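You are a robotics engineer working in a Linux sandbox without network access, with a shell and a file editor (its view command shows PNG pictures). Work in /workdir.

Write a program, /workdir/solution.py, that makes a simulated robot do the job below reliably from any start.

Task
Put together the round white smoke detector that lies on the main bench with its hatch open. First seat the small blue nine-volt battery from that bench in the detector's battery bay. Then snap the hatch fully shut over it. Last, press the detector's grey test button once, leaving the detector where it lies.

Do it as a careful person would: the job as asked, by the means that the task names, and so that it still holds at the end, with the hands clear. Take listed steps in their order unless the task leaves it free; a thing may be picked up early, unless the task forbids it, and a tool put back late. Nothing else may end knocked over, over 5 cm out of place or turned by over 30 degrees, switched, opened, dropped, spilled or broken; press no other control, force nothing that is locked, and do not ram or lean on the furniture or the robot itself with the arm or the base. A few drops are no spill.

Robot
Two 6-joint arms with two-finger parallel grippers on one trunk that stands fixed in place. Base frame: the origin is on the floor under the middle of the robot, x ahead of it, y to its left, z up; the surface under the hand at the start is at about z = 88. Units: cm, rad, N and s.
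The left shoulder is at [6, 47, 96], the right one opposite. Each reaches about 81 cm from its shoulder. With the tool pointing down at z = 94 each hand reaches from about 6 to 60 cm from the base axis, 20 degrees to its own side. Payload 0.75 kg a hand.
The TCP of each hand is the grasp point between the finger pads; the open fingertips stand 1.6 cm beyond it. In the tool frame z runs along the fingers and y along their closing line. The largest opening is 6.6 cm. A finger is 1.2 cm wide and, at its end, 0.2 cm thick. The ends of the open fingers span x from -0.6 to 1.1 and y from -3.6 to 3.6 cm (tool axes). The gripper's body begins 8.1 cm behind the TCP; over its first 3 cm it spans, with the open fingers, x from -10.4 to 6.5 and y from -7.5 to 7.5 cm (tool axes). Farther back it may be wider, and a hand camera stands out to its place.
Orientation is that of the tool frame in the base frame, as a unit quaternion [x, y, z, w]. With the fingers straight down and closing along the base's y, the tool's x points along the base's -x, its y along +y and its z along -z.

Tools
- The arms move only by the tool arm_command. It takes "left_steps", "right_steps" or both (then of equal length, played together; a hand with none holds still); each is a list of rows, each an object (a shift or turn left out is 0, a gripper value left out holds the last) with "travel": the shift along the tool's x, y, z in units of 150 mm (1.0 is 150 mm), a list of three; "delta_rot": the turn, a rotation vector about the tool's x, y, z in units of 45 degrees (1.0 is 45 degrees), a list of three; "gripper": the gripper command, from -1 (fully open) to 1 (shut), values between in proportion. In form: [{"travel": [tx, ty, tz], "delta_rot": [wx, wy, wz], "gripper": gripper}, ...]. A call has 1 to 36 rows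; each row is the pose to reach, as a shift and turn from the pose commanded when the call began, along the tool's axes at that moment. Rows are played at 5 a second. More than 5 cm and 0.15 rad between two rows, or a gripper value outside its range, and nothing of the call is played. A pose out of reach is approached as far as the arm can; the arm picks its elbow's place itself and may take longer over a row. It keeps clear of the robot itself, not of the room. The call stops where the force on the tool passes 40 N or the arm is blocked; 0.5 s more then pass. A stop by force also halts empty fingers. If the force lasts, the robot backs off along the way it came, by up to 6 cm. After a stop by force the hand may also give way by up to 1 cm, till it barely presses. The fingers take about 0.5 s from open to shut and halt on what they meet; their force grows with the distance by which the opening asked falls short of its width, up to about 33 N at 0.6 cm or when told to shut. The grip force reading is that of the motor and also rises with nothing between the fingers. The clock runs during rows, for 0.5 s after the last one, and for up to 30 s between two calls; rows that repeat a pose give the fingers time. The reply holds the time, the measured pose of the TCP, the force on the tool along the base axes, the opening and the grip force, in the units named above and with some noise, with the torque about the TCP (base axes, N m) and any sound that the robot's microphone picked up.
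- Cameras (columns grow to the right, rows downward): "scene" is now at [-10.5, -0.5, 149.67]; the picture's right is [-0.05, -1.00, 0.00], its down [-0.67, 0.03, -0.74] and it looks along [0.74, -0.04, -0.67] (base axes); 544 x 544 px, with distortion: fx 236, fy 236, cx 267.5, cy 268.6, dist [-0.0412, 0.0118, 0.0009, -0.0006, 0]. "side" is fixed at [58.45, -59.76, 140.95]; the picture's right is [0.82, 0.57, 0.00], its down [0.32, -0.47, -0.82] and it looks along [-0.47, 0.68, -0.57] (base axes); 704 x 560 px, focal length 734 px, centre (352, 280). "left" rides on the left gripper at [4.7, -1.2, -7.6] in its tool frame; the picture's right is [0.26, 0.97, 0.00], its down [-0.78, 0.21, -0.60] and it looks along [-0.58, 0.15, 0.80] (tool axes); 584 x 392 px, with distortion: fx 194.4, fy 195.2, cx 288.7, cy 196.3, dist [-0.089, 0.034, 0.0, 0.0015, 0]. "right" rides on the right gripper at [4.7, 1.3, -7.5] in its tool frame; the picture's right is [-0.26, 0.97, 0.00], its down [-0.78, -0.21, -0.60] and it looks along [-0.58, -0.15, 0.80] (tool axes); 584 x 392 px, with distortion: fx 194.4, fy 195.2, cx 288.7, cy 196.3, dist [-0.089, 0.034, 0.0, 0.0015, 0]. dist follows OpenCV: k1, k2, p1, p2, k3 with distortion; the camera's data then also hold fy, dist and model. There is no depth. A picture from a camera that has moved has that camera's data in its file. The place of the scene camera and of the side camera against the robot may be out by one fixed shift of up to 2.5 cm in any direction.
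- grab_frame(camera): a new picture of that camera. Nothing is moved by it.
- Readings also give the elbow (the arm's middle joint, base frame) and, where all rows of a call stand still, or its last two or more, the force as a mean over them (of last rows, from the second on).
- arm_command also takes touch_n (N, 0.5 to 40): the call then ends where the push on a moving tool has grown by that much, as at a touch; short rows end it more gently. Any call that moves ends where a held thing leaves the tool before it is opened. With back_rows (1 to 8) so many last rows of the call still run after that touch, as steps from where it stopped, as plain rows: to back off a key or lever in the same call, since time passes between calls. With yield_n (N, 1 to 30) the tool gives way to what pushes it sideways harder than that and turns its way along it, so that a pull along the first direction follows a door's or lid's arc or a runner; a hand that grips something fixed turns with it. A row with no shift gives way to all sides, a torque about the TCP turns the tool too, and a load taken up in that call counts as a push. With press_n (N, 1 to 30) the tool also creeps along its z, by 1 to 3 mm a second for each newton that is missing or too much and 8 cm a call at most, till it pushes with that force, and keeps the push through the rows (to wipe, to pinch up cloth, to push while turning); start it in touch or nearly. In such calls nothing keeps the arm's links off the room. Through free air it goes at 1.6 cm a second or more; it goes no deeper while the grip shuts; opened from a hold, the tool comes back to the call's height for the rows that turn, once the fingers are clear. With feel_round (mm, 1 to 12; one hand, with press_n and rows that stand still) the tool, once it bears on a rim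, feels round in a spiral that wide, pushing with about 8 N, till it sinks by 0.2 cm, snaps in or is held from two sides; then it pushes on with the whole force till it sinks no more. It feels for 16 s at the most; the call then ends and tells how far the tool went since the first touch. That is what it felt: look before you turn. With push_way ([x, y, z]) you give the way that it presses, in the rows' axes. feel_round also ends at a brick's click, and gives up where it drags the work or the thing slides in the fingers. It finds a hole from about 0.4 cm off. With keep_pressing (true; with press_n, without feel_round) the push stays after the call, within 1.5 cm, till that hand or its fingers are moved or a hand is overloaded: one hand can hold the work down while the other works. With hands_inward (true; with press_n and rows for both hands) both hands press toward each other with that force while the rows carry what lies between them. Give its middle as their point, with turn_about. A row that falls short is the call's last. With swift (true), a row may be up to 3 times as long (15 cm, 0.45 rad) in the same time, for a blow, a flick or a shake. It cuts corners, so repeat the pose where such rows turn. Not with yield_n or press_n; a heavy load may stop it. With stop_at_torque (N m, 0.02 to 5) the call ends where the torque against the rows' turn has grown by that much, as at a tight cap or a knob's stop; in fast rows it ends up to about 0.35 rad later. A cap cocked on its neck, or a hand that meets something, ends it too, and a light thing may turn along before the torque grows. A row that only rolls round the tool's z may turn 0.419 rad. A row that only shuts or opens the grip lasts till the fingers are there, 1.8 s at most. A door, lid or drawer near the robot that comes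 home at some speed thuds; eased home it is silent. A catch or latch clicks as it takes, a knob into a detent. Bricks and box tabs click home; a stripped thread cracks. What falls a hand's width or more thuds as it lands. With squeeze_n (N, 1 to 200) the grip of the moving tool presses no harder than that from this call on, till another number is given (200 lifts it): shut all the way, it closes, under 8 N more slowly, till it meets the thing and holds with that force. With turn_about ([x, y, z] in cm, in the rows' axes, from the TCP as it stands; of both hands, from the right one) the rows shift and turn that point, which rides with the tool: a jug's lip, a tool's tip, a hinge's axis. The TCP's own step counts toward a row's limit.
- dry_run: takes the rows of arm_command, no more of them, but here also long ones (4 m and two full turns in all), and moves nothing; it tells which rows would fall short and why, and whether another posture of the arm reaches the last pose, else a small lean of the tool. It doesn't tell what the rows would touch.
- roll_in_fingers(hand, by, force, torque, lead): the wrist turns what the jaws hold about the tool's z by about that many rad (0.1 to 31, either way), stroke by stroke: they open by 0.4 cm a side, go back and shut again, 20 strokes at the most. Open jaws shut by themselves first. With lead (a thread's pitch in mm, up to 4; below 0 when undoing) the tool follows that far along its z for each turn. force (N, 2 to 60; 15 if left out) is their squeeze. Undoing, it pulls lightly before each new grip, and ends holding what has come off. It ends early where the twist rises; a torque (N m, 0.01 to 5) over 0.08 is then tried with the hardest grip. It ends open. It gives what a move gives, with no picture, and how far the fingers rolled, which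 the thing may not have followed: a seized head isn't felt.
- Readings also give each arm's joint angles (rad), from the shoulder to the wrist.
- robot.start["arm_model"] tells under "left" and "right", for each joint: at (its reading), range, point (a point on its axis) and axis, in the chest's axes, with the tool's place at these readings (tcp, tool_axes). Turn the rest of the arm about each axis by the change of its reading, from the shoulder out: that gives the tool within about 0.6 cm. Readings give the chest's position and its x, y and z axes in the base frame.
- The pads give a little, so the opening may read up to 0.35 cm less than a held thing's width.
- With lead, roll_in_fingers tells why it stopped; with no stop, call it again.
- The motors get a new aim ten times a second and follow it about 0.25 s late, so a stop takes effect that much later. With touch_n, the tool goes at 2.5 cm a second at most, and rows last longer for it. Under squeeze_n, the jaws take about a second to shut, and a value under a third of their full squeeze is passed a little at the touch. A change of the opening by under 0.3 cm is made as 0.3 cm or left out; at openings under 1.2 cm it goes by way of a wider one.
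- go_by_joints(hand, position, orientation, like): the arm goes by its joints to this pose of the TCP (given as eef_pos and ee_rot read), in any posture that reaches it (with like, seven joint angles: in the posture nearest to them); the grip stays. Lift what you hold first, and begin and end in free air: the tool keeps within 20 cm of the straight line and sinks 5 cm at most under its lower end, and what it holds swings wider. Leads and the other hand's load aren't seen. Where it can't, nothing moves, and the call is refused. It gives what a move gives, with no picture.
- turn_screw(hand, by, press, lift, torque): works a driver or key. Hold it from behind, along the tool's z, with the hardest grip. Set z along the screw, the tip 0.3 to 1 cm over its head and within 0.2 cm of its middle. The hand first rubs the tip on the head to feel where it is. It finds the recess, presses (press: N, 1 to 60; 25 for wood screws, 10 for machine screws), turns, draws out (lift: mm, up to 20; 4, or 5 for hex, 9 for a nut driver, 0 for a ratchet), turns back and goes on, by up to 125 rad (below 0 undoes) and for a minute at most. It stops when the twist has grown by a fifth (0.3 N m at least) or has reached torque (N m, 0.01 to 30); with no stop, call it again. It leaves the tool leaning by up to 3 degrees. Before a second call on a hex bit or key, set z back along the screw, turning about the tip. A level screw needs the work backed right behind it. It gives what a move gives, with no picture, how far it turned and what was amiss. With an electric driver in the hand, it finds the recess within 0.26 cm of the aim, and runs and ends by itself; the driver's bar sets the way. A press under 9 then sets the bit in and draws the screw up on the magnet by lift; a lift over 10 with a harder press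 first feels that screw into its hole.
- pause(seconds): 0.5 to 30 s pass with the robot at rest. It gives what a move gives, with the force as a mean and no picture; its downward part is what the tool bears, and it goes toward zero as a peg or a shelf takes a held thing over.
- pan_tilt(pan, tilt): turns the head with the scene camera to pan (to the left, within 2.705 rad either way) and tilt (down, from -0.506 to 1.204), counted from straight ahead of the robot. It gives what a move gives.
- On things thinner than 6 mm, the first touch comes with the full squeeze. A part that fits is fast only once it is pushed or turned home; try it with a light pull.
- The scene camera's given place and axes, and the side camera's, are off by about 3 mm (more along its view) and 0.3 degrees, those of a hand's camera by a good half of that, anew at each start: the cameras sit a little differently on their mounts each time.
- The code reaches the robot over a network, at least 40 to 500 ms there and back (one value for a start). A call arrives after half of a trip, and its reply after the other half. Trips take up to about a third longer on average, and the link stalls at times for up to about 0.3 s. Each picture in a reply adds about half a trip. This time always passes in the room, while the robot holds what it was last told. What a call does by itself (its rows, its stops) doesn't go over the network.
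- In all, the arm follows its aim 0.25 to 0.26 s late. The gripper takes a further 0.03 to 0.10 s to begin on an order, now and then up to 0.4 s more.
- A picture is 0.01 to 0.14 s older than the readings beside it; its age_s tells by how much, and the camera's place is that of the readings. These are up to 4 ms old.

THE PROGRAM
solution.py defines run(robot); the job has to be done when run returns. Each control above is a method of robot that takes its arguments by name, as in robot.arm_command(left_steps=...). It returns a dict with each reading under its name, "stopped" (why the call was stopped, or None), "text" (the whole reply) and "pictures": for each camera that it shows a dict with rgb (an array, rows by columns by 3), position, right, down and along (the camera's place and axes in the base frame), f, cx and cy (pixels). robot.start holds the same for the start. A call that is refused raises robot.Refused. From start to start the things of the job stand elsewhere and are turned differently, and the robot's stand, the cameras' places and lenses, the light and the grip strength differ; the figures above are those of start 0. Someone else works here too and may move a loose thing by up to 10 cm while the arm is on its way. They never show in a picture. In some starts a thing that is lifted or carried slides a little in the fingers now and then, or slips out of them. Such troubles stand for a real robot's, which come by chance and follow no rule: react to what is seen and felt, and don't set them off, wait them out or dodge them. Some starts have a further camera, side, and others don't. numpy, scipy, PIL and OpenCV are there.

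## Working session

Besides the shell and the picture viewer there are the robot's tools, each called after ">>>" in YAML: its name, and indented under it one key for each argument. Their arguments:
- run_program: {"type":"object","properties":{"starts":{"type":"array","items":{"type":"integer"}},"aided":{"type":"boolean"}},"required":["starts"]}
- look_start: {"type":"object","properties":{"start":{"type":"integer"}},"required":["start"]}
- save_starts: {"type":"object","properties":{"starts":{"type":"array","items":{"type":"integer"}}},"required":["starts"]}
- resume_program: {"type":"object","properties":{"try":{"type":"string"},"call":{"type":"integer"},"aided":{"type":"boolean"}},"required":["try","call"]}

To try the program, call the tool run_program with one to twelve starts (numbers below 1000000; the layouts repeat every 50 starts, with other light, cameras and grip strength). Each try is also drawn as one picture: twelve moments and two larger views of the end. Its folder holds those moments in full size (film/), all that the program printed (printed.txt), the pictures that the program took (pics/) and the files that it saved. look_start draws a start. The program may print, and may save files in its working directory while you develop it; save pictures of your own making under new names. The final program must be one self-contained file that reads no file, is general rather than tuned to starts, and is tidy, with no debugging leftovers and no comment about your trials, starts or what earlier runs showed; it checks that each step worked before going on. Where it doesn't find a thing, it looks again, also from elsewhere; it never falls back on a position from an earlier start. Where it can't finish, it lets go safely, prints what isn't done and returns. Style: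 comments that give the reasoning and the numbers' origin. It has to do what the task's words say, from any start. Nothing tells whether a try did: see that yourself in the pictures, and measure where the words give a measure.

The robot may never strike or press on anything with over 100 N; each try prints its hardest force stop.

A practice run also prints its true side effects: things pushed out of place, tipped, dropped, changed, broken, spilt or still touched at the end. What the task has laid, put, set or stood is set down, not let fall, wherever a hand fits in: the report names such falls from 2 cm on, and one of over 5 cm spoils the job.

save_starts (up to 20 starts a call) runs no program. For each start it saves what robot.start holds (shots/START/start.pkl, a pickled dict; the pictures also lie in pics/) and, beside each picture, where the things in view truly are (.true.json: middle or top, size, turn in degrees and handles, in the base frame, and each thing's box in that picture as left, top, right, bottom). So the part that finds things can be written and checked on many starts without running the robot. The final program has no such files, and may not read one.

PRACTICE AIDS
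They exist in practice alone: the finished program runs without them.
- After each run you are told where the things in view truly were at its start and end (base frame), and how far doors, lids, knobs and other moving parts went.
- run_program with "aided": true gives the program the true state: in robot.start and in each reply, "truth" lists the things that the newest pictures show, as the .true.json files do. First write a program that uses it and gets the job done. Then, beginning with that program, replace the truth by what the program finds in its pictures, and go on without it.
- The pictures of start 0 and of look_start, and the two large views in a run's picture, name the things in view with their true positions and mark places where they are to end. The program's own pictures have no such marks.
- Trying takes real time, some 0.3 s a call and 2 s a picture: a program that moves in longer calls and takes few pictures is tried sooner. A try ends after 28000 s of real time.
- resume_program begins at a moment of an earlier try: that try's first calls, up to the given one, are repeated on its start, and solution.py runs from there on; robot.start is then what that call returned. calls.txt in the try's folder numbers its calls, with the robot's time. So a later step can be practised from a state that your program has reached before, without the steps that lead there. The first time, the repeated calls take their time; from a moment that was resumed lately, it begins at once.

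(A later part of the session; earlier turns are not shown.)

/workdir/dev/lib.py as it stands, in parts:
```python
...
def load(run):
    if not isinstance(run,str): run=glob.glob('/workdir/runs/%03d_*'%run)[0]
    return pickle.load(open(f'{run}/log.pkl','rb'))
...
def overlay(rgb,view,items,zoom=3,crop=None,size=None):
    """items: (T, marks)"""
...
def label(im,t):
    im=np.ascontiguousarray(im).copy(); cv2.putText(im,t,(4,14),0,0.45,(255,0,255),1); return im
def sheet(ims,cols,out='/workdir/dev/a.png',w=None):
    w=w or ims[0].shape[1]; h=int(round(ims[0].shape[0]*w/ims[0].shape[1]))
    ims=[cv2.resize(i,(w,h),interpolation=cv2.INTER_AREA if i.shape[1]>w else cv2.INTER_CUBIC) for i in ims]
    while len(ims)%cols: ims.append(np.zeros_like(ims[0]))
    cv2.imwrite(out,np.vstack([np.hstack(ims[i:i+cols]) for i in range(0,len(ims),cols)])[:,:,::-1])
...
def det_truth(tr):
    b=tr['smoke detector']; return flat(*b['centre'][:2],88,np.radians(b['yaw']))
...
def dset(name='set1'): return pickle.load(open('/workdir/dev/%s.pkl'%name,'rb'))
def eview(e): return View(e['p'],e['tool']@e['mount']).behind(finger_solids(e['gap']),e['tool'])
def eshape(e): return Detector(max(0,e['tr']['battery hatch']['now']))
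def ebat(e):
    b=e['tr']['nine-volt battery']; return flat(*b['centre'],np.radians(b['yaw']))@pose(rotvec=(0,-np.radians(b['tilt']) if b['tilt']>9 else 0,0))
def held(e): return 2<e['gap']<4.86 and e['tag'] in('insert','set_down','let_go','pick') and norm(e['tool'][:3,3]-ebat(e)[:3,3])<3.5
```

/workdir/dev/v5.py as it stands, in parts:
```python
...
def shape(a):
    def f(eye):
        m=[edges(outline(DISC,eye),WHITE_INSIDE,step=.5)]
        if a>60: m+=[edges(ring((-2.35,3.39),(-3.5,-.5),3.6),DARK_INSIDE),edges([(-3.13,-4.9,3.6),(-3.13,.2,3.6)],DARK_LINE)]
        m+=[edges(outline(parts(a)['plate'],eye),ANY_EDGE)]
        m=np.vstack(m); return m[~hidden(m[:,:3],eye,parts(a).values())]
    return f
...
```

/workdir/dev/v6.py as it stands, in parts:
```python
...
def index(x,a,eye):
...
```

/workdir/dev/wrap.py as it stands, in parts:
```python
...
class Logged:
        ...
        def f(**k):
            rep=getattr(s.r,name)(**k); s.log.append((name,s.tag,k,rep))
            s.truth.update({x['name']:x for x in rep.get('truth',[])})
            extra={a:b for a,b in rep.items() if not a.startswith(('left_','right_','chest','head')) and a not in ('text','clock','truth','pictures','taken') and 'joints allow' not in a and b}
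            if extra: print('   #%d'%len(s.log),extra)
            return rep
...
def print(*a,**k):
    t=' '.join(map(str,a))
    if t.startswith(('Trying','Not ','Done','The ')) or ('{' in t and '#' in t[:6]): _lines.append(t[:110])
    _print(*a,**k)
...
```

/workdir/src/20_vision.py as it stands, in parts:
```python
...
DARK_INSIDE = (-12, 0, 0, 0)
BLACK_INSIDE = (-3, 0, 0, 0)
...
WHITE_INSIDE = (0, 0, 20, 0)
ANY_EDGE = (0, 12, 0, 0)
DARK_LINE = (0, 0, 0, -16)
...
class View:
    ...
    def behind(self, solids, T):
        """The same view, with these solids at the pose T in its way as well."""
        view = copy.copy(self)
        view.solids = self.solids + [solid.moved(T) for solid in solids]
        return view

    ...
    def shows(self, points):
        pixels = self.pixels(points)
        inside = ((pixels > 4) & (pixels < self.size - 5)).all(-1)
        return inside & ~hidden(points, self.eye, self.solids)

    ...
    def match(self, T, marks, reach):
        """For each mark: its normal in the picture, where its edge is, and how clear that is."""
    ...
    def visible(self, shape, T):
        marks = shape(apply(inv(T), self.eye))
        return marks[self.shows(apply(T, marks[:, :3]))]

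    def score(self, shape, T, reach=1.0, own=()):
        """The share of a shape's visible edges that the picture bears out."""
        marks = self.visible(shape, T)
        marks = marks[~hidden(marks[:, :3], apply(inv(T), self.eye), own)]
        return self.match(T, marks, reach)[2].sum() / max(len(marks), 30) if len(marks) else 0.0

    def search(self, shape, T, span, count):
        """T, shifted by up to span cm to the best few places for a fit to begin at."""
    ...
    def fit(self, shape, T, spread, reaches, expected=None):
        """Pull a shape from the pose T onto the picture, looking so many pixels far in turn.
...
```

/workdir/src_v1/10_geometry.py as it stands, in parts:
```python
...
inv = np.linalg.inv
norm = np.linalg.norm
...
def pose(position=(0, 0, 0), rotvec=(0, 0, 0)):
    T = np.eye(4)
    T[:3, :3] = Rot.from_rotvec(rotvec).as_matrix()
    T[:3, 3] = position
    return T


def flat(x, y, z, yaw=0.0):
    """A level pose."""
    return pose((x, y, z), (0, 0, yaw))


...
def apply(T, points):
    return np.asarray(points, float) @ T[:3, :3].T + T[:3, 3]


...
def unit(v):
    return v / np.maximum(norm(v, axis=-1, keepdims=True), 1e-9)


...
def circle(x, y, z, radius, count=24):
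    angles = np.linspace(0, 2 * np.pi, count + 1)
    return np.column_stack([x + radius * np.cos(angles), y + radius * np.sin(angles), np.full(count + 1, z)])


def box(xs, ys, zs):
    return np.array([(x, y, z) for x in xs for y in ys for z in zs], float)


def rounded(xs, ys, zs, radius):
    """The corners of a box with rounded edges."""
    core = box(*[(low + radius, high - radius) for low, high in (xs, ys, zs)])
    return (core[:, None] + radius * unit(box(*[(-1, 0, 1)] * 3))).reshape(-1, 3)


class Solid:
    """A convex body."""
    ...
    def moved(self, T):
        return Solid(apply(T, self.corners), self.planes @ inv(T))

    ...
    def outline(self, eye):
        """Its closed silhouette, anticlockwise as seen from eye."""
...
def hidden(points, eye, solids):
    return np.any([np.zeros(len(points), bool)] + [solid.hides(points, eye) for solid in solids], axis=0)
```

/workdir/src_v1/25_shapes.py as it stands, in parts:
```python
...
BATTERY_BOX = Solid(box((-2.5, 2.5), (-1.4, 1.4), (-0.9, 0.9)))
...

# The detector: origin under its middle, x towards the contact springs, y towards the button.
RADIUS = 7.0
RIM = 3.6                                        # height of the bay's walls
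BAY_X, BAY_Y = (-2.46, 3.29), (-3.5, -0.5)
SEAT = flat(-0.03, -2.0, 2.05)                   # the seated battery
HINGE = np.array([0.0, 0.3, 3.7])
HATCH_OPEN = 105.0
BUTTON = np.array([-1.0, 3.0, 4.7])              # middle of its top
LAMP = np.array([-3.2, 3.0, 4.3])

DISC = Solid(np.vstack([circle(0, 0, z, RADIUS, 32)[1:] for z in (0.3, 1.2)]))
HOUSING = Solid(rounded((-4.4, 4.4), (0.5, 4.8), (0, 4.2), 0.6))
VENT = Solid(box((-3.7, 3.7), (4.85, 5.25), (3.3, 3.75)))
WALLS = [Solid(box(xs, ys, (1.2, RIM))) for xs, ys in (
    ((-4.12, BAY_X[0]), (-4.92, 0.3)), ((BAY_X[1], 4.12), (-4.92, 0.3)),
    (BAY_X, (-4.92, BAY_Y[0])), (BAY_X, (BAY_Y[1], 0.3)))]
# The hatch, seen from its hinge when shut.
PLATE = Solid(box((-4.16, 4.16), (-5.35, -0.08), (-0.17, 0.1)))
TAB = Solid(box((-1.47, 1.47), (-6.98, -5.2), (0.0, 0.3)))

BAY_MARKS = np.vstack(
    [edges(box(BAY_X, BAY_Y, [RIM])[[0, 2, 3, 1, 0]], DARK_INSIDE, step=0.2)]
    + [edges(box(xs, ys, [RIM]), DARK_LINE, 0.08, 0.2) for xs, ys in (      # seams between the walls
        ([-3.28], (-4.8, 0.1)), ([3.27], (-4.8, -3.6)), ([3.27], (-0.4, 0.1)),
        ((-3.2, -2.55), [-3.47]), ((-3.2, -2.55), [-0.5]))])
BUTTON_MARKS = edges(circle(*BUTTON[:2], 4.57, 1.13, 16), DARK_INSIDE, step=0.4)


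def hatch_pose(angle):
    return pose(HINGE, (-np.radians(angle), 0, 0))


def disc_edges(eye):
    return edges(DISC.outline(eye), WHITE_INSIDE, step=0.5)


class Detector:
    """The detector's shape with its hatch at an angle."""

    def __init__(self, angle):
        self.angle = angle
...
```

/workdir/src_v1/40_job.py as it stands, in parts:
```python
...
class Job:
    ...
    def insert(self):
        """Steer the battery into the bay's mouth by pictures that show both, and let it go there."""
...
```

View /workdir/dev/b.png

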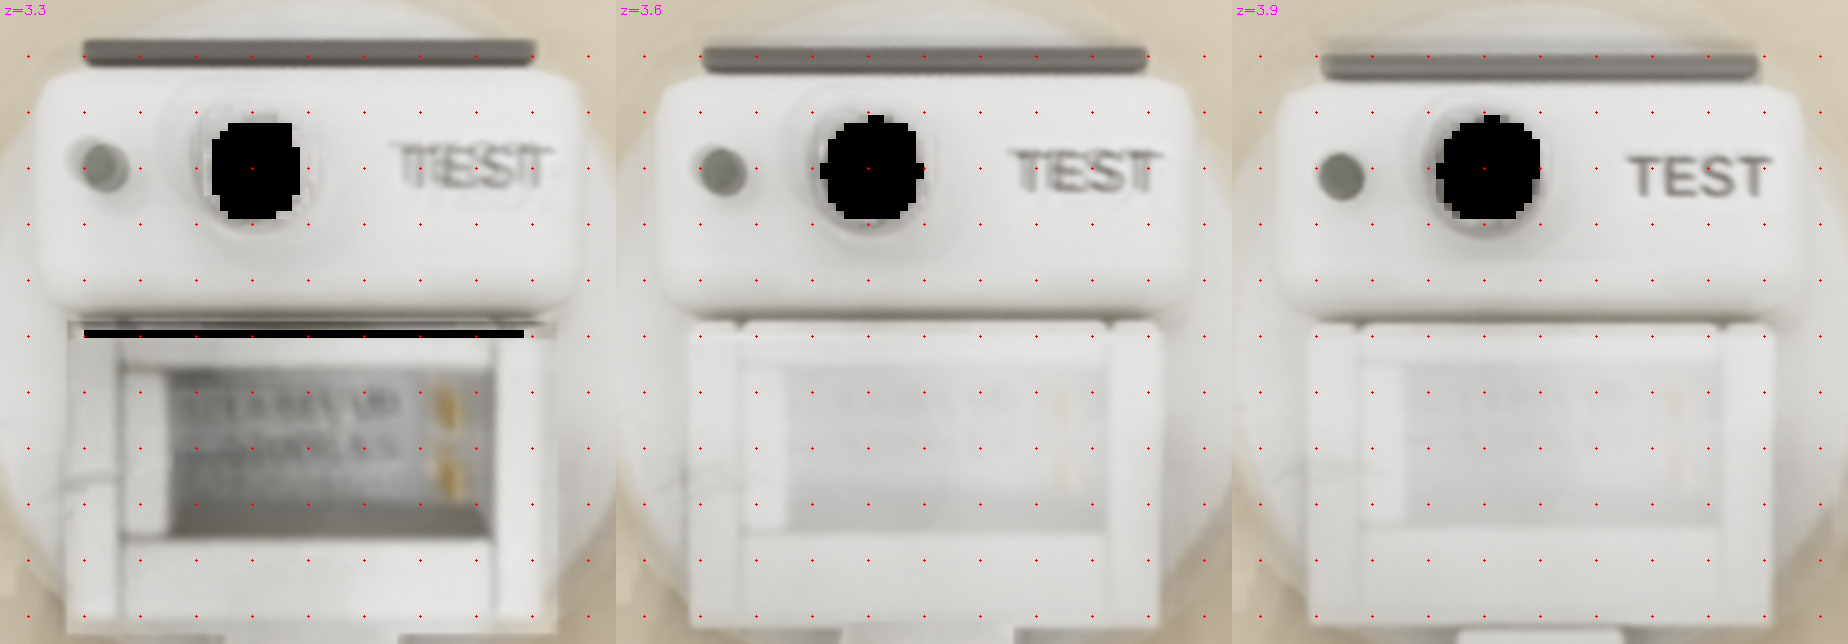

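View /workdir/dev/a.png

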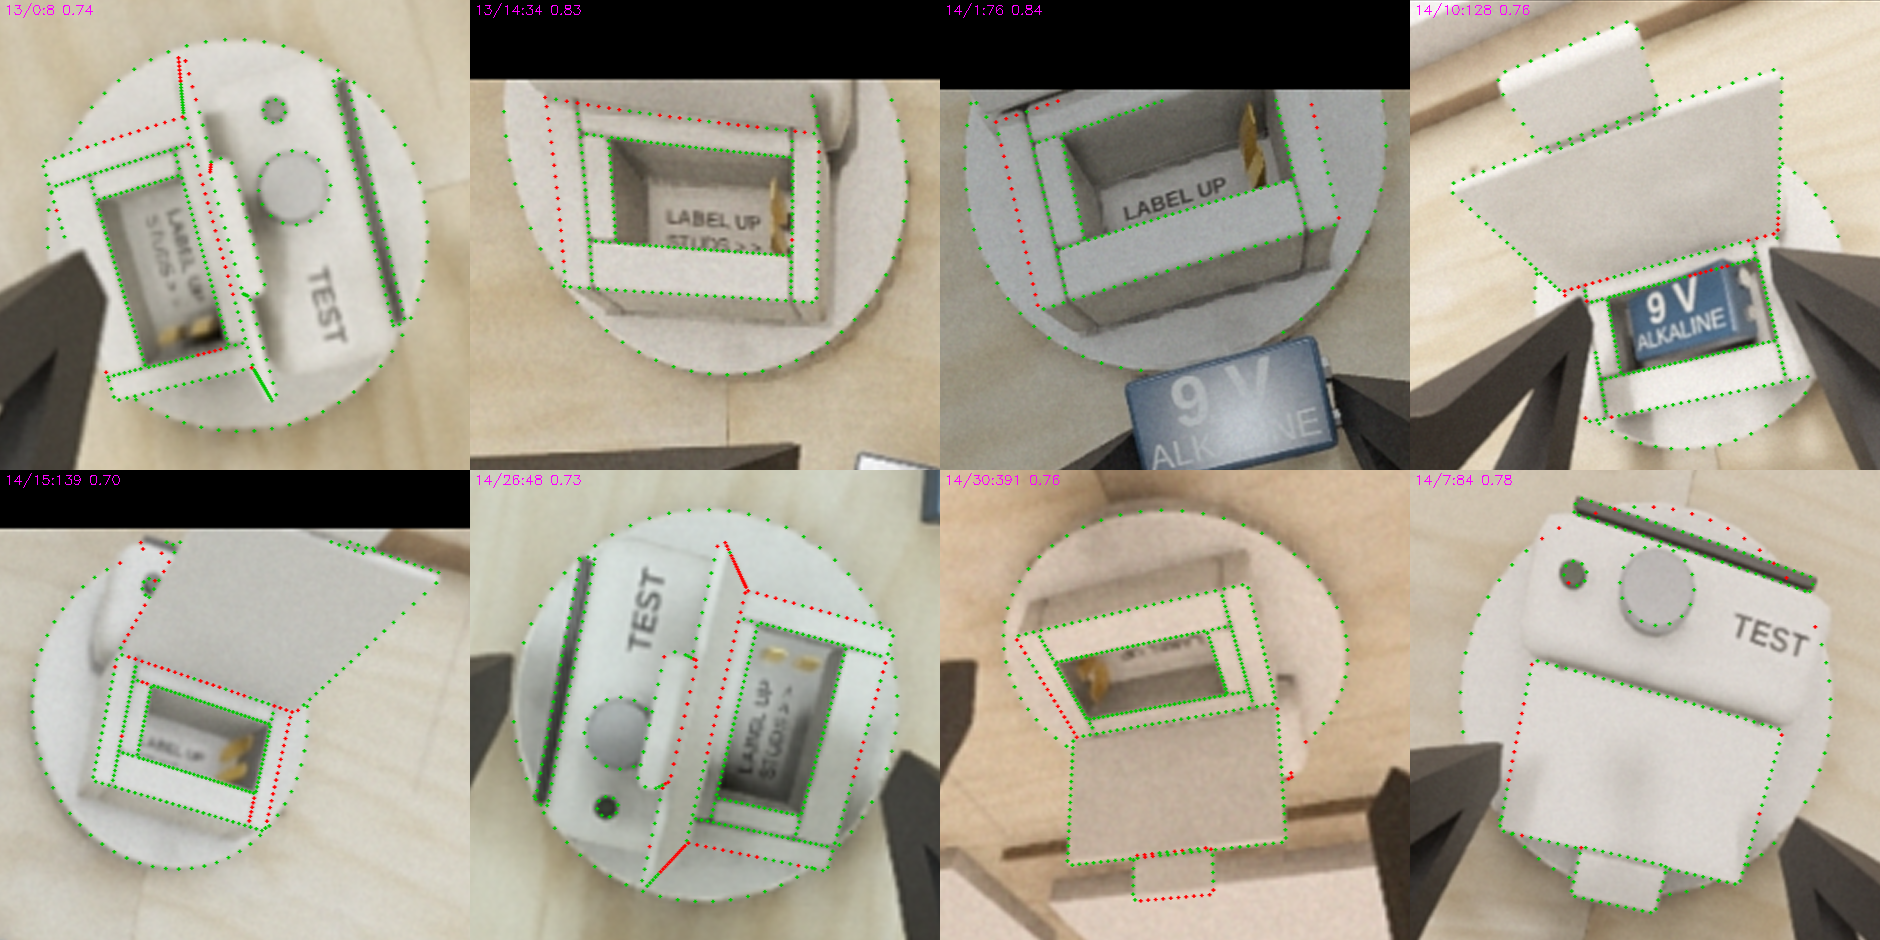

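```bash
cd /workdir; python3 - <<'EOF'
p='/workdir/src/25_shapes.py'; s=open(p).read()
i=s.index('# The detector: origin under')
s=s[:i]+'''# The detector: origin under its middle, x towards the contact springs, y towards the button.
RADIUS, DECK = 7.0, 1.3                          # the round base, and the height of its top
RIM = 3.6                                        # height of the bay's walls
BAY_X, BAY_Y = (-2.45, 3.3), (-3.5, -0.5)
SEAT = flat(-0.03, -2.0, 2.05)                   # the seated battery
HINGE = np.array([0.0, 0.3, 3.7])
HATCH_OPEN = 105.0
BUTTON = np.array([-1.0, 3.0, 4.7])              # middle of its top
LAMP = np.array([-3.55, 2.85, 4.05])

HOUSING = Solid(rounded((-4.6, 4.6), (0.4, 4.7), (0, 4.0), 0.6))
KNOB = Solid(np.vstack([circle(*BUTTON[:2], z, 1.1, 12)[1:] for z in (4.0, 4.55)]))
VENT = Solid(box((-4.0, 4.0), (4.9, 5.3), (3.07, 3.23)))
WALLS = [Solid(box(xs, ys, (DECK, RIM))) for xs, ys in (
    ((-4.16, BAY_X[0]), (-4.94, 0.3)), ((BAY_X[1], 4.16), (-4.94, 0.3)),
    (BAY_X, (-4.94, BAY_Y[0])), (BAY_X, (BAY_Y[1], 0.3)))]
# The hatch, seen from its hinge when shut.
PLATE = Solid(box((-4.19, 4.19), (-5.5, -0.06), (-0.17, -0.03)))
TAB = Solid(box((-1.46, 1.46), (-7.07, -5.44), (-0.17, 0.24)))

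DISC_MARKS = edges(circle(0, 0, DECK, RADIUS, 80), WHITE_INSIDE, step=0.5)
TOP_MARKS = np.vstack([edges(circle(*BUTTON[:2], 4.55, 1.1, 20), DARK_INSIDE),
                       edges(circle(*LAMP, 0.4, 10), BLACK_INSIDE)])
BAY_MARKS = np.vstack(
    [edges(box(BAY_X, BAY_Y, [RIM])[[0, 2, 3, 1, 0]], DARK_INSIDE, step=0.2),
     edges(box((-4.16, 4.16), (-4.94, 0.2), [RIM])[[1, 0, 2, 3]], ANY_EDGE, step=0.5)]
    + [edges(box(xs, ys, [RIM]), DARK_LINE, 0.08) for xs, ys in (           # seams between the walls
        ([-3.29], (-4.8, 0.1)), ([3.29], (-4.8, -3.6)), ([3.29], (-0.4, 0.1)),
        ((-3.2, -2.55), [-3.5]), ((-3.2, -2.55), [-0.5]))])


def hatch_pose(angle):
    return pose(HINGE, (-np.radians(angle), 0, 0))


class Detector:
    """The detector's shape with its hatch at an angle."""

    def __init__(self, angle):
        self.angle = angle
        self.hatch = [part.moved(hatch_pose(angle)) for part in (PLATE, TAB)]
        self.solids = [HOUSING, KNOB] + WALLS + self.hatch
        # Points along its outer edges, for keeping a hand clear of it.
        ridges = [circle(0, 0, DECK, RADIUS), box((-4.16, 4.16), (-4.94, 0.3), [RIM])[[0, 1, 3, 2, 0]],
                  box((-4.4, 4.4), (0.5, 5.2), [4.2])[[0, 1, 3, 2, 0]], [BUTTON, LAMP]]
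        ridges += [part.corners[[1, 5, 7, 3, 1]] for part in self.hatch]
        self.points = np.vstack([edges(ridge, ANY_EDGE, step=1.0)[:, :3] for ridge in ridges])

    def unhidden(self, eye, *marks):
        marks = np.vstack(marks)
        return marks[~hidden(marks[:, :3], eye, self.solids)]

    def disc_edges(self, eye):
        return self.unhidden(eye, DISC_MARKS)

    def hatch_edges(self, eye):
        marks = self.unhidden(eye, *[edges(part.outline(eye), ANY_EDGE) for part in self.hatch])
        # Along the hinge, white meets white.
        return marks[norm(marks[:, 1:3] - HINGE[1:], axis=1) > 0.4]

    def body_edges(self, eye):
        """The fixed edges that tell how it is turned."""
        bay = [BAY_MARKS] if self.angle > 45 else []
        return self.unhidden(eye, TOP_MARKS, edges(VENT.outline(eye), BLACK_INSIDE), *bay)

    def edges(self, eye):
        return np.vstack([self.disc_edges(eye), self.body_edges(eye), self.hatch_edges(eye)])
'''
open(p,'w').write(s)
p='/workdir/src/20_vision.py'; s=open(p).read()
s=s.replace('ANY_EDGE = (0, 12, 0, 0)','ANY_EDGE = (0, 10, 10, 0)')
s=s.replace('''        marks = shape(apply(inv(T), self.eye))
        return marks[self.shows(apply(T, marks[:, :3]))]

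    def score(self, shape, T, reach=1.0, own=()):
        """The share of a shape's visible edges that the picture bears out."""
        marks = self.visible(shape, T)
        marks = marks[~hidden(marks[:, :3], apply(inv(T), self.eye), own)]
''','''        """A shape's marks that are in sight, and not on an edge that is seen end on."""
        eye = apply(inv(T), self.eye)
        marks = shape(eye)
        across = np.abs((unit(marks[:, :3] - eye) * marks[:, 3:6]).sum(1)) < 0.9
        return marks[across & self.shows(apply(T, marks[:, :3]))]

    def score(self, shape, T, reach=1.0):
        """The share of a shape's visible edges that the picture bears out."""
        marks = self.visible(shape, T)
''')
open(p,'w').write(s)
EOF
cat > dev/x1.py <<'EOF'
# detector poses by multi-start, from perturbed guesses
exec(open('/workdir/dev/lib.py').read())
from multiprocessing import Pool
S=dset(); S=[e for i,e in enumerate(S) if not(e['id'].startswith('14/30') and i%2)]
def bview(e):
    v=eview(e)
    if e['note'] and e['note']['battery'] is not None and (held(e) or norm(e['note']['battery'][:3,3]-ebat(e)[:3,3])<3): return v.behind([BATTERY_BOX],e['note']['battery'])
    return v
def job(a):
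    k,e=a; rng=np.random.default_rng(k)
    v=bview(e); sh=eshape(e); res=[]; t=time.time()
    for trial in range(2):
        D=det_truth(e['tr'])
        if trial: D=D@pose(rng.normal(0,.7,3),rng.normal(0,np.radians(2),3))
        for T in v.search(sh.edges,D,3.0,6):
            T=v.fit(sh.edges,T,(1,1,1,3,3,4),(9,6,4,2,2))
            m=v.visible(sh.edges,T)
            res.append((v.score(sh.edges,T,1.0),v.score(sh.disc_edges,T,1.),v.score(sh.body_edges,T,1.),len(m),T))
    return res,0,time.time()-t
if __name__=='__main__':
    R=Pool(2).map(job,list(enumerate(S)),8); pickle.dump(dict(zip([e['id'] for e in S],R)),open('dev/R2.pkl','wb'))
    print(np.mean([r[2] for r in R]))
    best=[max(r[0],key=lambda x:x[0]) for r in R]
    print(np.histogram([b[0] for b in best],np.arange(0,1.05,.05))[0])
    for sl in (slice(0,6),slice(6,12)):
        print(np.bincount([min([i for i,x in enumerate(r[0][sl]) if norm(x[4][:3,3]-b[4][:3,3])<.15]+[6]) for r,b in zip(R,best) if b[0]>.65 and b[3]>80]))
    wrong=[max([x[0] for x in r[0] if norm(x[4][:3,3]-b[4][:3,3])>.4]+[0]) for r,b in zip(R,best) if b[0]>.65 and b[3]>80]
    print(np.histogram(wrong,np.arange(0,1.05,.05))[0])
EOF
export OMP_NUM_THREADS=1 OPENBLAS_NUM_THREADS=1; time python3 dev/x1.py
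```

```text
0.808248622076852
[18  1  1  0  1  1  0  3  4  3  5  6  7  7 22 37 92 80 49  6]
[240   3   5   0   1   0   1]
[237   8   2   0   1   0   2]
[28  0  0  1  0  3  5 28 49 57 42 19  5  8  3  1  1  0  0  0]
real	2m23.109s
user	4m31.264s
sys	0m6.638s
```

```bash
cd /workdir; cat > dev/x2.py <<'EOF'
exec(open('/workdir/dev/x1.py').read().split("def job")[0])
R=pickle.load(open('dev/R2.pkl','rb')); rows=[]
for e in S:
    r=R[e['id']][0]; b=max(r,key=lambda x:x[0]); w=[x for x in r if norm(x[4][:3,3]-b[4][:3,3])>.4]; w=max(w,key=lambda x:x[0]) if w else None
    if sys.argv[1]=='low' and .5<b[0]<.72 and b[3]>60: rows.append((e,b))
    if sys.argv[1]=='wrong' and b[0]>.65 and b[3]>80 and w and w[0]>.62: rows.append((e,w)); print(e['id'],e['tag'],np.round(b[:4],2),np.round(w[:4],2),w[4][:3,3]-b[4][:3,3])
print(len(rows)); ims=[]
for e,b in rows[:15]:
    v=bview(e)
    ims.append(label(overlay(e['p']['rgb'],v,[(b[4],v.visible(eshape(e).edges,b[4]))],size=370),'%s %.2f %.2f %.2f n%d'%(e['id'],*b[:4])))
sheet(ims,5,sys.argv[2])
EOF
python3 dev/x2.py low dev/a.png; python3 dev/x2.py wrong dev/b.png
```

```text
17
13/0:13 pick [  0.77   0.73   0.89 163.  ] [  0.71   0.79   0.86 157.  ] [-0.28 -0.28  0.36]
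13/0:64 pick [  0.84   0.88   0.81 128.  ] [  0.62   0.38   0.68 126.  ] [-0.21 -0.33  0.27]
13/14:16 pick [  0.71   0.73   0.64 119.  ] [  0.64   0.73   0.55 119.  ] [-0.15 -0.42  0.09]
13/14:26 set_down [ 0.92  0.68  0.91 98.  ] [ 0.81  0.34  0.9  90.  ] [-0.86 -1.37  0.9 ]
13/14:34 pick [  0.94   0.99   0.93 203.  ] [  0.7    0.23   0.84 201.  ] [ 0.86 -0.58 -0.84]
14/1:54 set_down [  0.93   0.97   0.94 211.  ] [  0.68   0.41   0.77 207.  ] [ 0.39 -0.22 -0.28]
14/1:68 pick [  0.92   0.97   0.92 209.  ] [  0.64   0.31   0.77 204.  ] [ 0.52 -0.42 -0.37]
14/1:74 pick [  0.95   0.97   0.95 193.  ] [  0.67   0.4    0.75 194.  ] [ 0.47 -0.35 -0.32]
14/1:119 sweep_hatch [  0.69   0.96   0.57 126.  ] [  0.63   0.59   0.64 128.  ] [ 0.05  0.37 -0.66]
14/10:29 locate_battery [  0.87   0.91   0.84 115.  ] [  0.64   0.68   0.6  104.  ] [-0.33  0.58 -1.68]
14/15:23 locate_battery [  0.88   0.89   0.88 205.  ] [  0.7    0.46   0.78 203.  ] [ 0.34 -0.23 -0.31]
14/15:26 pick [  0.9    0.75   0.95 185.  ] [  0.7    0.68   0.8  192.  ] [ 0.38 -0.04 -0.33]
14/26:30 pick [ 0.89  0.91  0.88 98.  ] [  0.79   0.67   0.88 101.  ] [ 0.42  1.22 -1.2 ]
14/30:25 pick [  0.7    0.93   0.67 258.  ] [  0.67   0.91   0.79 269.  ] [-0.2   0.22 -0.38]
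14/30:76 pick [ 0.94  0.92  0.93 90.  ] [ 0.66  0.08  0.95 89.  ] [-0.54 -0.35  0.2 ]
14/30:154 set_down [  0.9    0.92   0.89 102.  ] [ 0.7   0.24  0.85 98.  ] [-0.78 -0.97  0.48]
14/5:10 locate_battery [  0.77   0.84   0.76 126.  ] [  0.67   0.87   0.83 130.  ] [ 0.4   1.   -0.96]
14/5:26 set_down [ 0.92  0.55  0.93 99.  ] [ 0.69  0.36  0.66 85.  ] [-0.66  0.26  1.47]
18
```

View /workdir/dev/a.png

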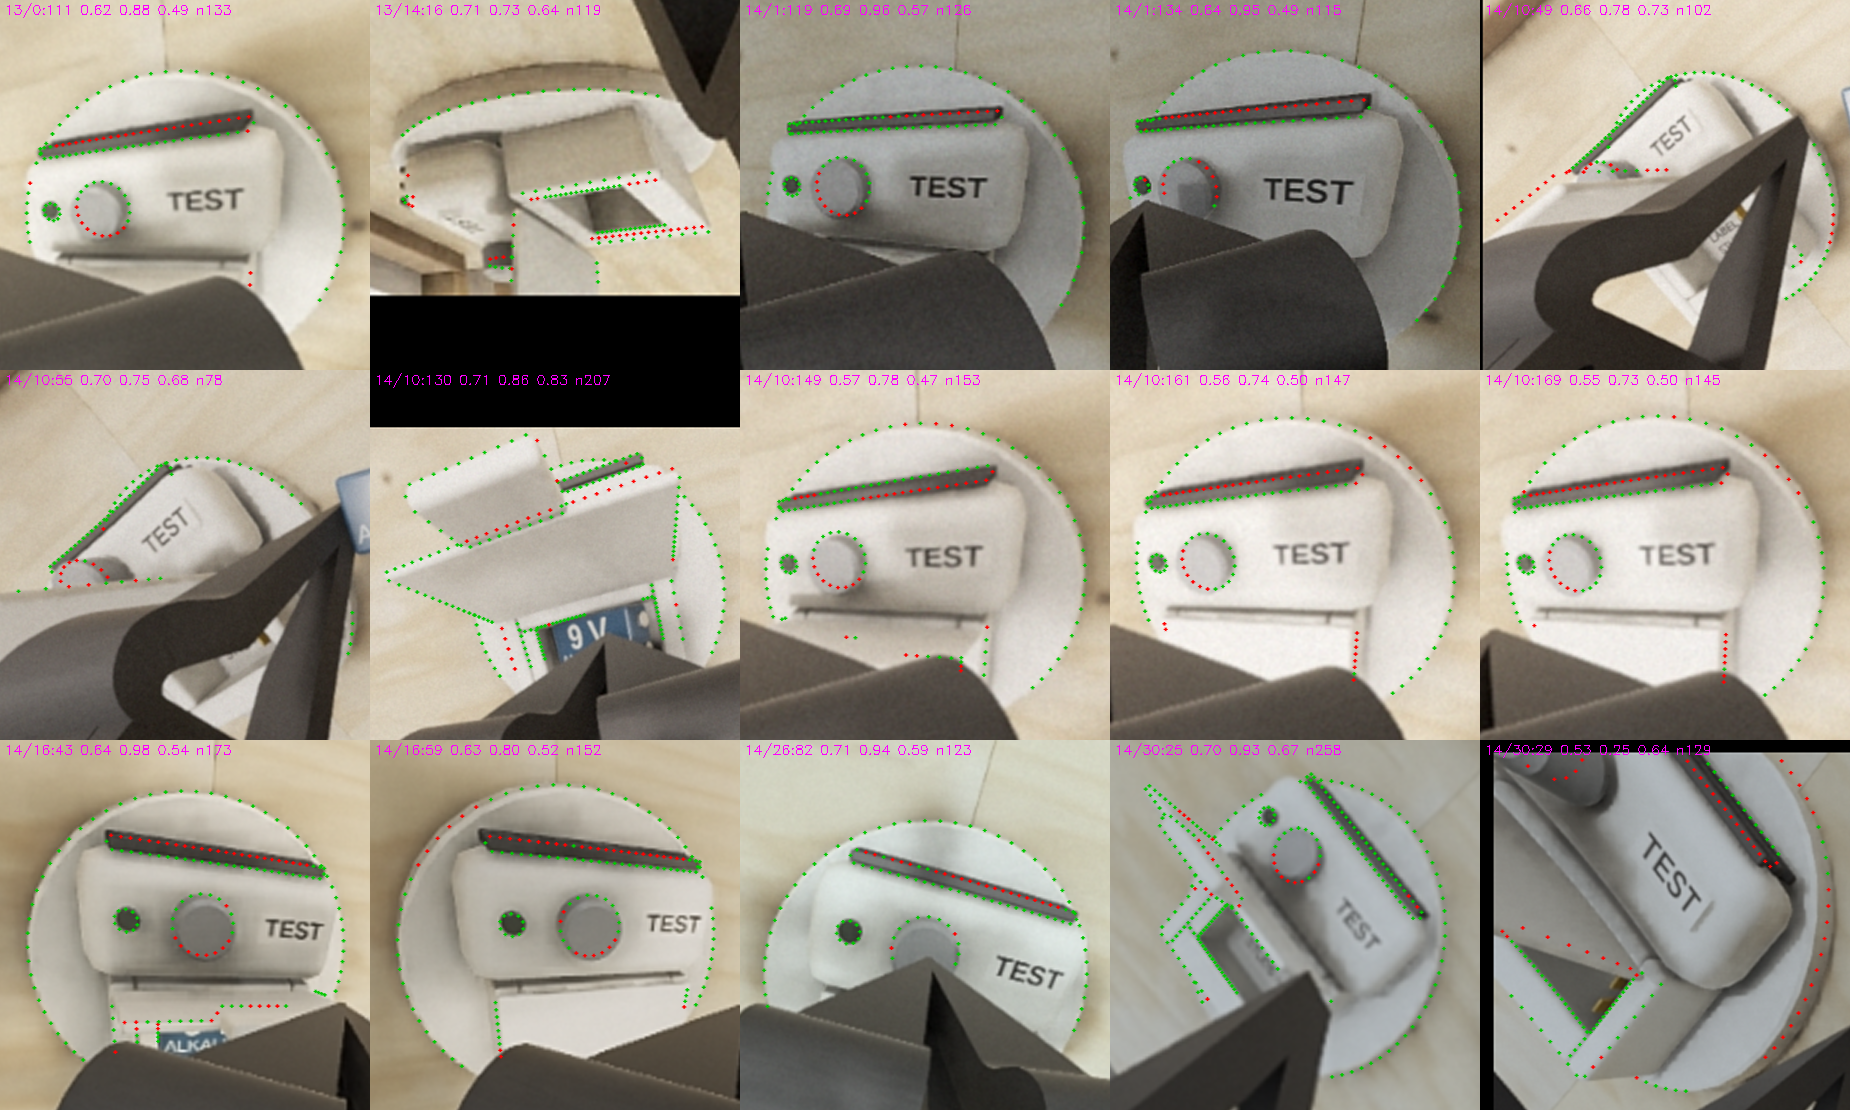

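```bash
cd /workdir; cat > dev/x5.py <<'EOF'
exec(open('/workdir/dev/x1.py').read().split("def job")[0])
R=pickle.load(open('dev/R2.pkl','rb')); rows=[]
for e in S:
    b=max(R[e['id']][0],key=lambda x:x[0])
    if b[0]>.55 and b[3]>100 and b[1]>.7:
        v=bview(e); eye=apply(inv(b[4]),v.eye)
        if eye[1]>1 or eshape(e).angle<45: rows.append((e,v,b[4],eshape(e)))
print(len(rows))
def sc(f):
    c=[]
    for e,v,T,sh in rows:
        m=v.visible(lambda eye: sh.unhidden(eye,f(eye)),T)
        if len(m): c.append(v.match(T,m,1.0)[2])
    return np.concatenate(c).mean()
for z0 in (3.07,2.6,2.2,2.0,1.8,1.6,1.3): print('vent',z0,['%.2f'%sc(lambda eye: edges(Solid(box((-4,4),(4.9,y1),(z0,3.23))).outline(eye),BLACK_INSIDE)) for y1 in (5.2,5.3,5.4)])
for r in (1.0,1.05,1.1,1.15): print('knob',r,['%.2f'%sc(lambda eye: edges(Solid(np.vstack([circle(-1,3,z,r,16)[1:] for z in (4.0,zt)])).outline(eye),DARK_INSIDE)) for zt in (4.5,4.6,4.7)])
def text(dx,dy,z):
    st=[[(x-.3,3.17),(x+.3,3.17)] for x in (1.88,3.82)]+[[(x,3.1),(x,2.5)] for x in (1.88,3.82)]+[[(2.8,3.17),(2.33,3.17),(2.33,2.55),(2.8,2.55)]]
    return np.vstack([edges(np.insert(np.array(s)+(dx,dy),2,z,axis=1),DARK_LINE,0.1,0.15) for s in st])*[1,1,1,1,1,1,1,1,1,.4,1]
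for z in (3.9,4.0,4.1):
    for dy in (-.05,0,.05): print('text',z,dy,['%.2f'%sc(lambda eye: text(dx,dy,z)) for dx in (-.1,-.05,0,.05)])
EOF
python3 dev/x5.py
```

```text
44
vent 3.07 ['0.57', '0.80', '0.71']
vent 2.6 ['0.49', '0.80', '0.68']
vent 2.2 ['0.48', '0.84', '0.64']
vent 2.0 ['0.50', '0.85', '0.64']
vent 1.8 ['0.54', '0.84', '0.56']
vent 1.6 ['0.57', '0.84', '0.52']
vent 1.3 ['0.59', '0.83', '0.50']
knob 1.0 ['0.26', '0.34', '0.40']
knob 1.05 ['0.44', '0.48', '0.52']
knob 1.1 ['0.51', '0.52', '0.52']
knob 1.15 ['0.53', '0.51', '0.50']
text 3.9 -0.05 ['0.42', '0.42', '0.42', '0.25']
text 3.9 0 ['0.62', '0.62', '0.60', '0.42']
text 3.9 0.05 ['0.68', '0.68', '0.67', '0.47']
text 4.0 -0.05 ['0.45', '0.44', '0.41', '0.20']
text 4.0 0 ['0.62', '0.59', '0.56', '0.33']
text 4.0 0.05 ['0.66', '0.64', '0.60', '0.37']
text 4.1 -0.05 ['0.46', '0.43', '0.29', '0.18']
text 4.1 0 ['0.57', '0.54', '0.39', '0.27']
text 4.1 0.05 ['0.62', '0.57', '0.43', '0.30']
```

```bash
cd /workdir; python3 - <<'EOF'
p='/workdir/src/25_shapes.py'; s=open(p).read()
s=s.replace("1.1, 12)[1:] for z in (4.0, 4.55)]","1.1, 16)[1:] for z in (4.0, 4.65)]").replace("(3.07, 3.23)","(2.0, 3.23)")
s=s.replace('''TOP_MARKS = np.vstack([edges(circle(*BUTTON[:2], 4.55, 1.1, 20), DARK_INSIDE),
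                       edges(circle(*LAMP, 0.4, 10), BLACK_INSIDE)])
''','''TOP_MARKS = np.vstack(
    [edges(circle(*LAMP, 0.4, 10), BLACK_INSIDE)]
    + [edges(box(xs, ys, [3.95]), DARK_LINE, 0.1, 0.2) for xs, ys in (      # the straight strokes of 'TEST'
        ((1.53, 2.13), [3.24]), ([1.83], (2.57, 3.17)), ((3.47, 4.07), [3.24]), ([3.77], (2.57, 3.17)),
        ((2.3, 2.75), [3.24]), ([2.28], (2.62, 3.24)), ((2.3, 2.75), [2.62]))])
''')
s=s.replace('''        return self.unhidden(eye, TOP_MARKS, edges(VENT.outline(eye), BLACK_INSIDE), *bay)
''','''        return self.unhidden(eye, TOP_MARKS, edges(KNOB.outline(eye), ANY_EDGE),
                             edges(VENT.outline(eye), BLACK_INSIDE), *bay)
''')
open(p,'w').write(s)
EOF
export OMP_NUM_THREADS=1 OPENBLAS_NUM_THREADS=1; time python3 dev/x1.py; python3 dev/x2.py low dev/a.png; python3 dev/x2.py wrong dev/b.png
```

```text
0.8070224707745255
[18  1  1  0  2  1  0  2  4  3  4  2  4  6 16 46 92 85 50  6]
[250   4   3   1   1   0   1]
[245  10   3   0   1   0   1]
[29  0  0  0  0  3  9 30 53 53 45 15  6  9  6  1  1  0  0  0]
5
13/0:64 pick [  0.84   0.88   0.81 128.  ] [  0.62   0.38   0.68 126.  ] [-0.21 -0.33  0.27]
13/14:16 pick [  0.68   0.73   0.62 133.  ] [  0.65   0.76   0.57 143.  ] [ 0.22  0.52 -0.09]
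13/14:26 set_down [ 0.92  0.68  0.91 98.  ] [ 0.81  0.34  0.9  90.  ] [-0.86 -1.37  0.9 ]
13/14:34 pick [  0.94   0.99   0.93 203.  ] [  0.7    0.23   0.84 201.  ] [ 0.86 -0.58 -0.84]
14/1:54 set_down [  0.93   0.97   0.94 213.  ] [  0.68   0.45   0.77 206.  ] [ 0.41 -0.25 -0.3 ]
14/1:68 pick [  0.92   0.97   0.92 209.  ] [  0.64   0.31   0.77 204.  ] [ 0.51 -0.42 -0.38]
14/1:74 pick [  0.95   0.97   0.95 193.  ] [  0.67   0.4    0.75 194.  ] [ 0.47 -0.35 -0.32]
14/1:119 sweep_hatch [  0.89   0.79   0.93 148.  ] [  0.72   0.35   0.86 149.  ] [ 0.1   0.45 -0.96]
14/1:134 press_button [  0.86   0.85   0.86 138.  ] [  0.64   0.26   0.77 140.  ] [ 0.16  0.38 -0.84]
14/10:29 locate_battery [  0.86   0.91   0.81 108.  ] [  0.67   0.72   0.63 102.  ] [-0.37  0.69 -1.87]
14/10:55 pick [ 0.69  0.65  0.77 97.  ] [  0.63   0.59   0.63 102.  ] [-0.51 -0.59  0.73]
14/10:161 sweep_hatch [  0.77   0.71   0.83 167.  ] [  0.7    0.48   0.82 170.  ] [-0.05  0.24 -0.42]
14/10:169 sweep_hatch [  0.79   0.74   0.82 165.  ] [  0.73   0.53   0.83 169.  ] [-0.02  0.28 -0.47]
14/15:23 locate_battery [  0.88   0.89   0.88 205.  ] [  0.69   0.46   0.77 203.  ] [ 0.34 -0.23 -0.31]
14/16:59 sweep_hatch [  0.84   0.82   0.88 174.  ] [  0.71   0.49   0.84 177.  ] [-0.   -0.21 -0.36]
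14/30:76 pick [ 0.94  0.92  0.93 90.  ] [ 0.66  0.08  0.95 89.  ] [-0.54 -0.35  0.2 ]
14/30:154 set_down [  0.9    0.92   0.89 102.  ] [ 0.7   0.24  0.85 98.  ] [-0.78 -0.97  0.48]
14/30:374 locate_battery [ 0.78  0.67  0.66 85.  ] [ 0.77  0.74  0.66 90.  ] [ 0.29 -0.19 -0.21]
14/5:10 locate_battery [  0.8    0.84   0.83 145.  ] [  0.66   0.87   0.75 153.  ] [ 0.49  1.11 -1.15]
14/5:26 set_down [ 0.92  0.55  0.93 99.  ] [ 0.69  0.36  0.66 85.  ] [-0.66  0.26  1.47]
14/5:100 sweep_hatch [  0.94   0.98   0.92 125.  ] [  0.72   0.6    0.78 126.  ] [-0.07  0.22 -1.36]
14/5:111 press_button [  0.93   0.95   0.92 134.  ] [  0.68   0.38   0.81 136.  ] [ 0.12  0.11 -0.93]
22
real	2m23.081s
user	4m30.717s
sys	0m6.430s
```

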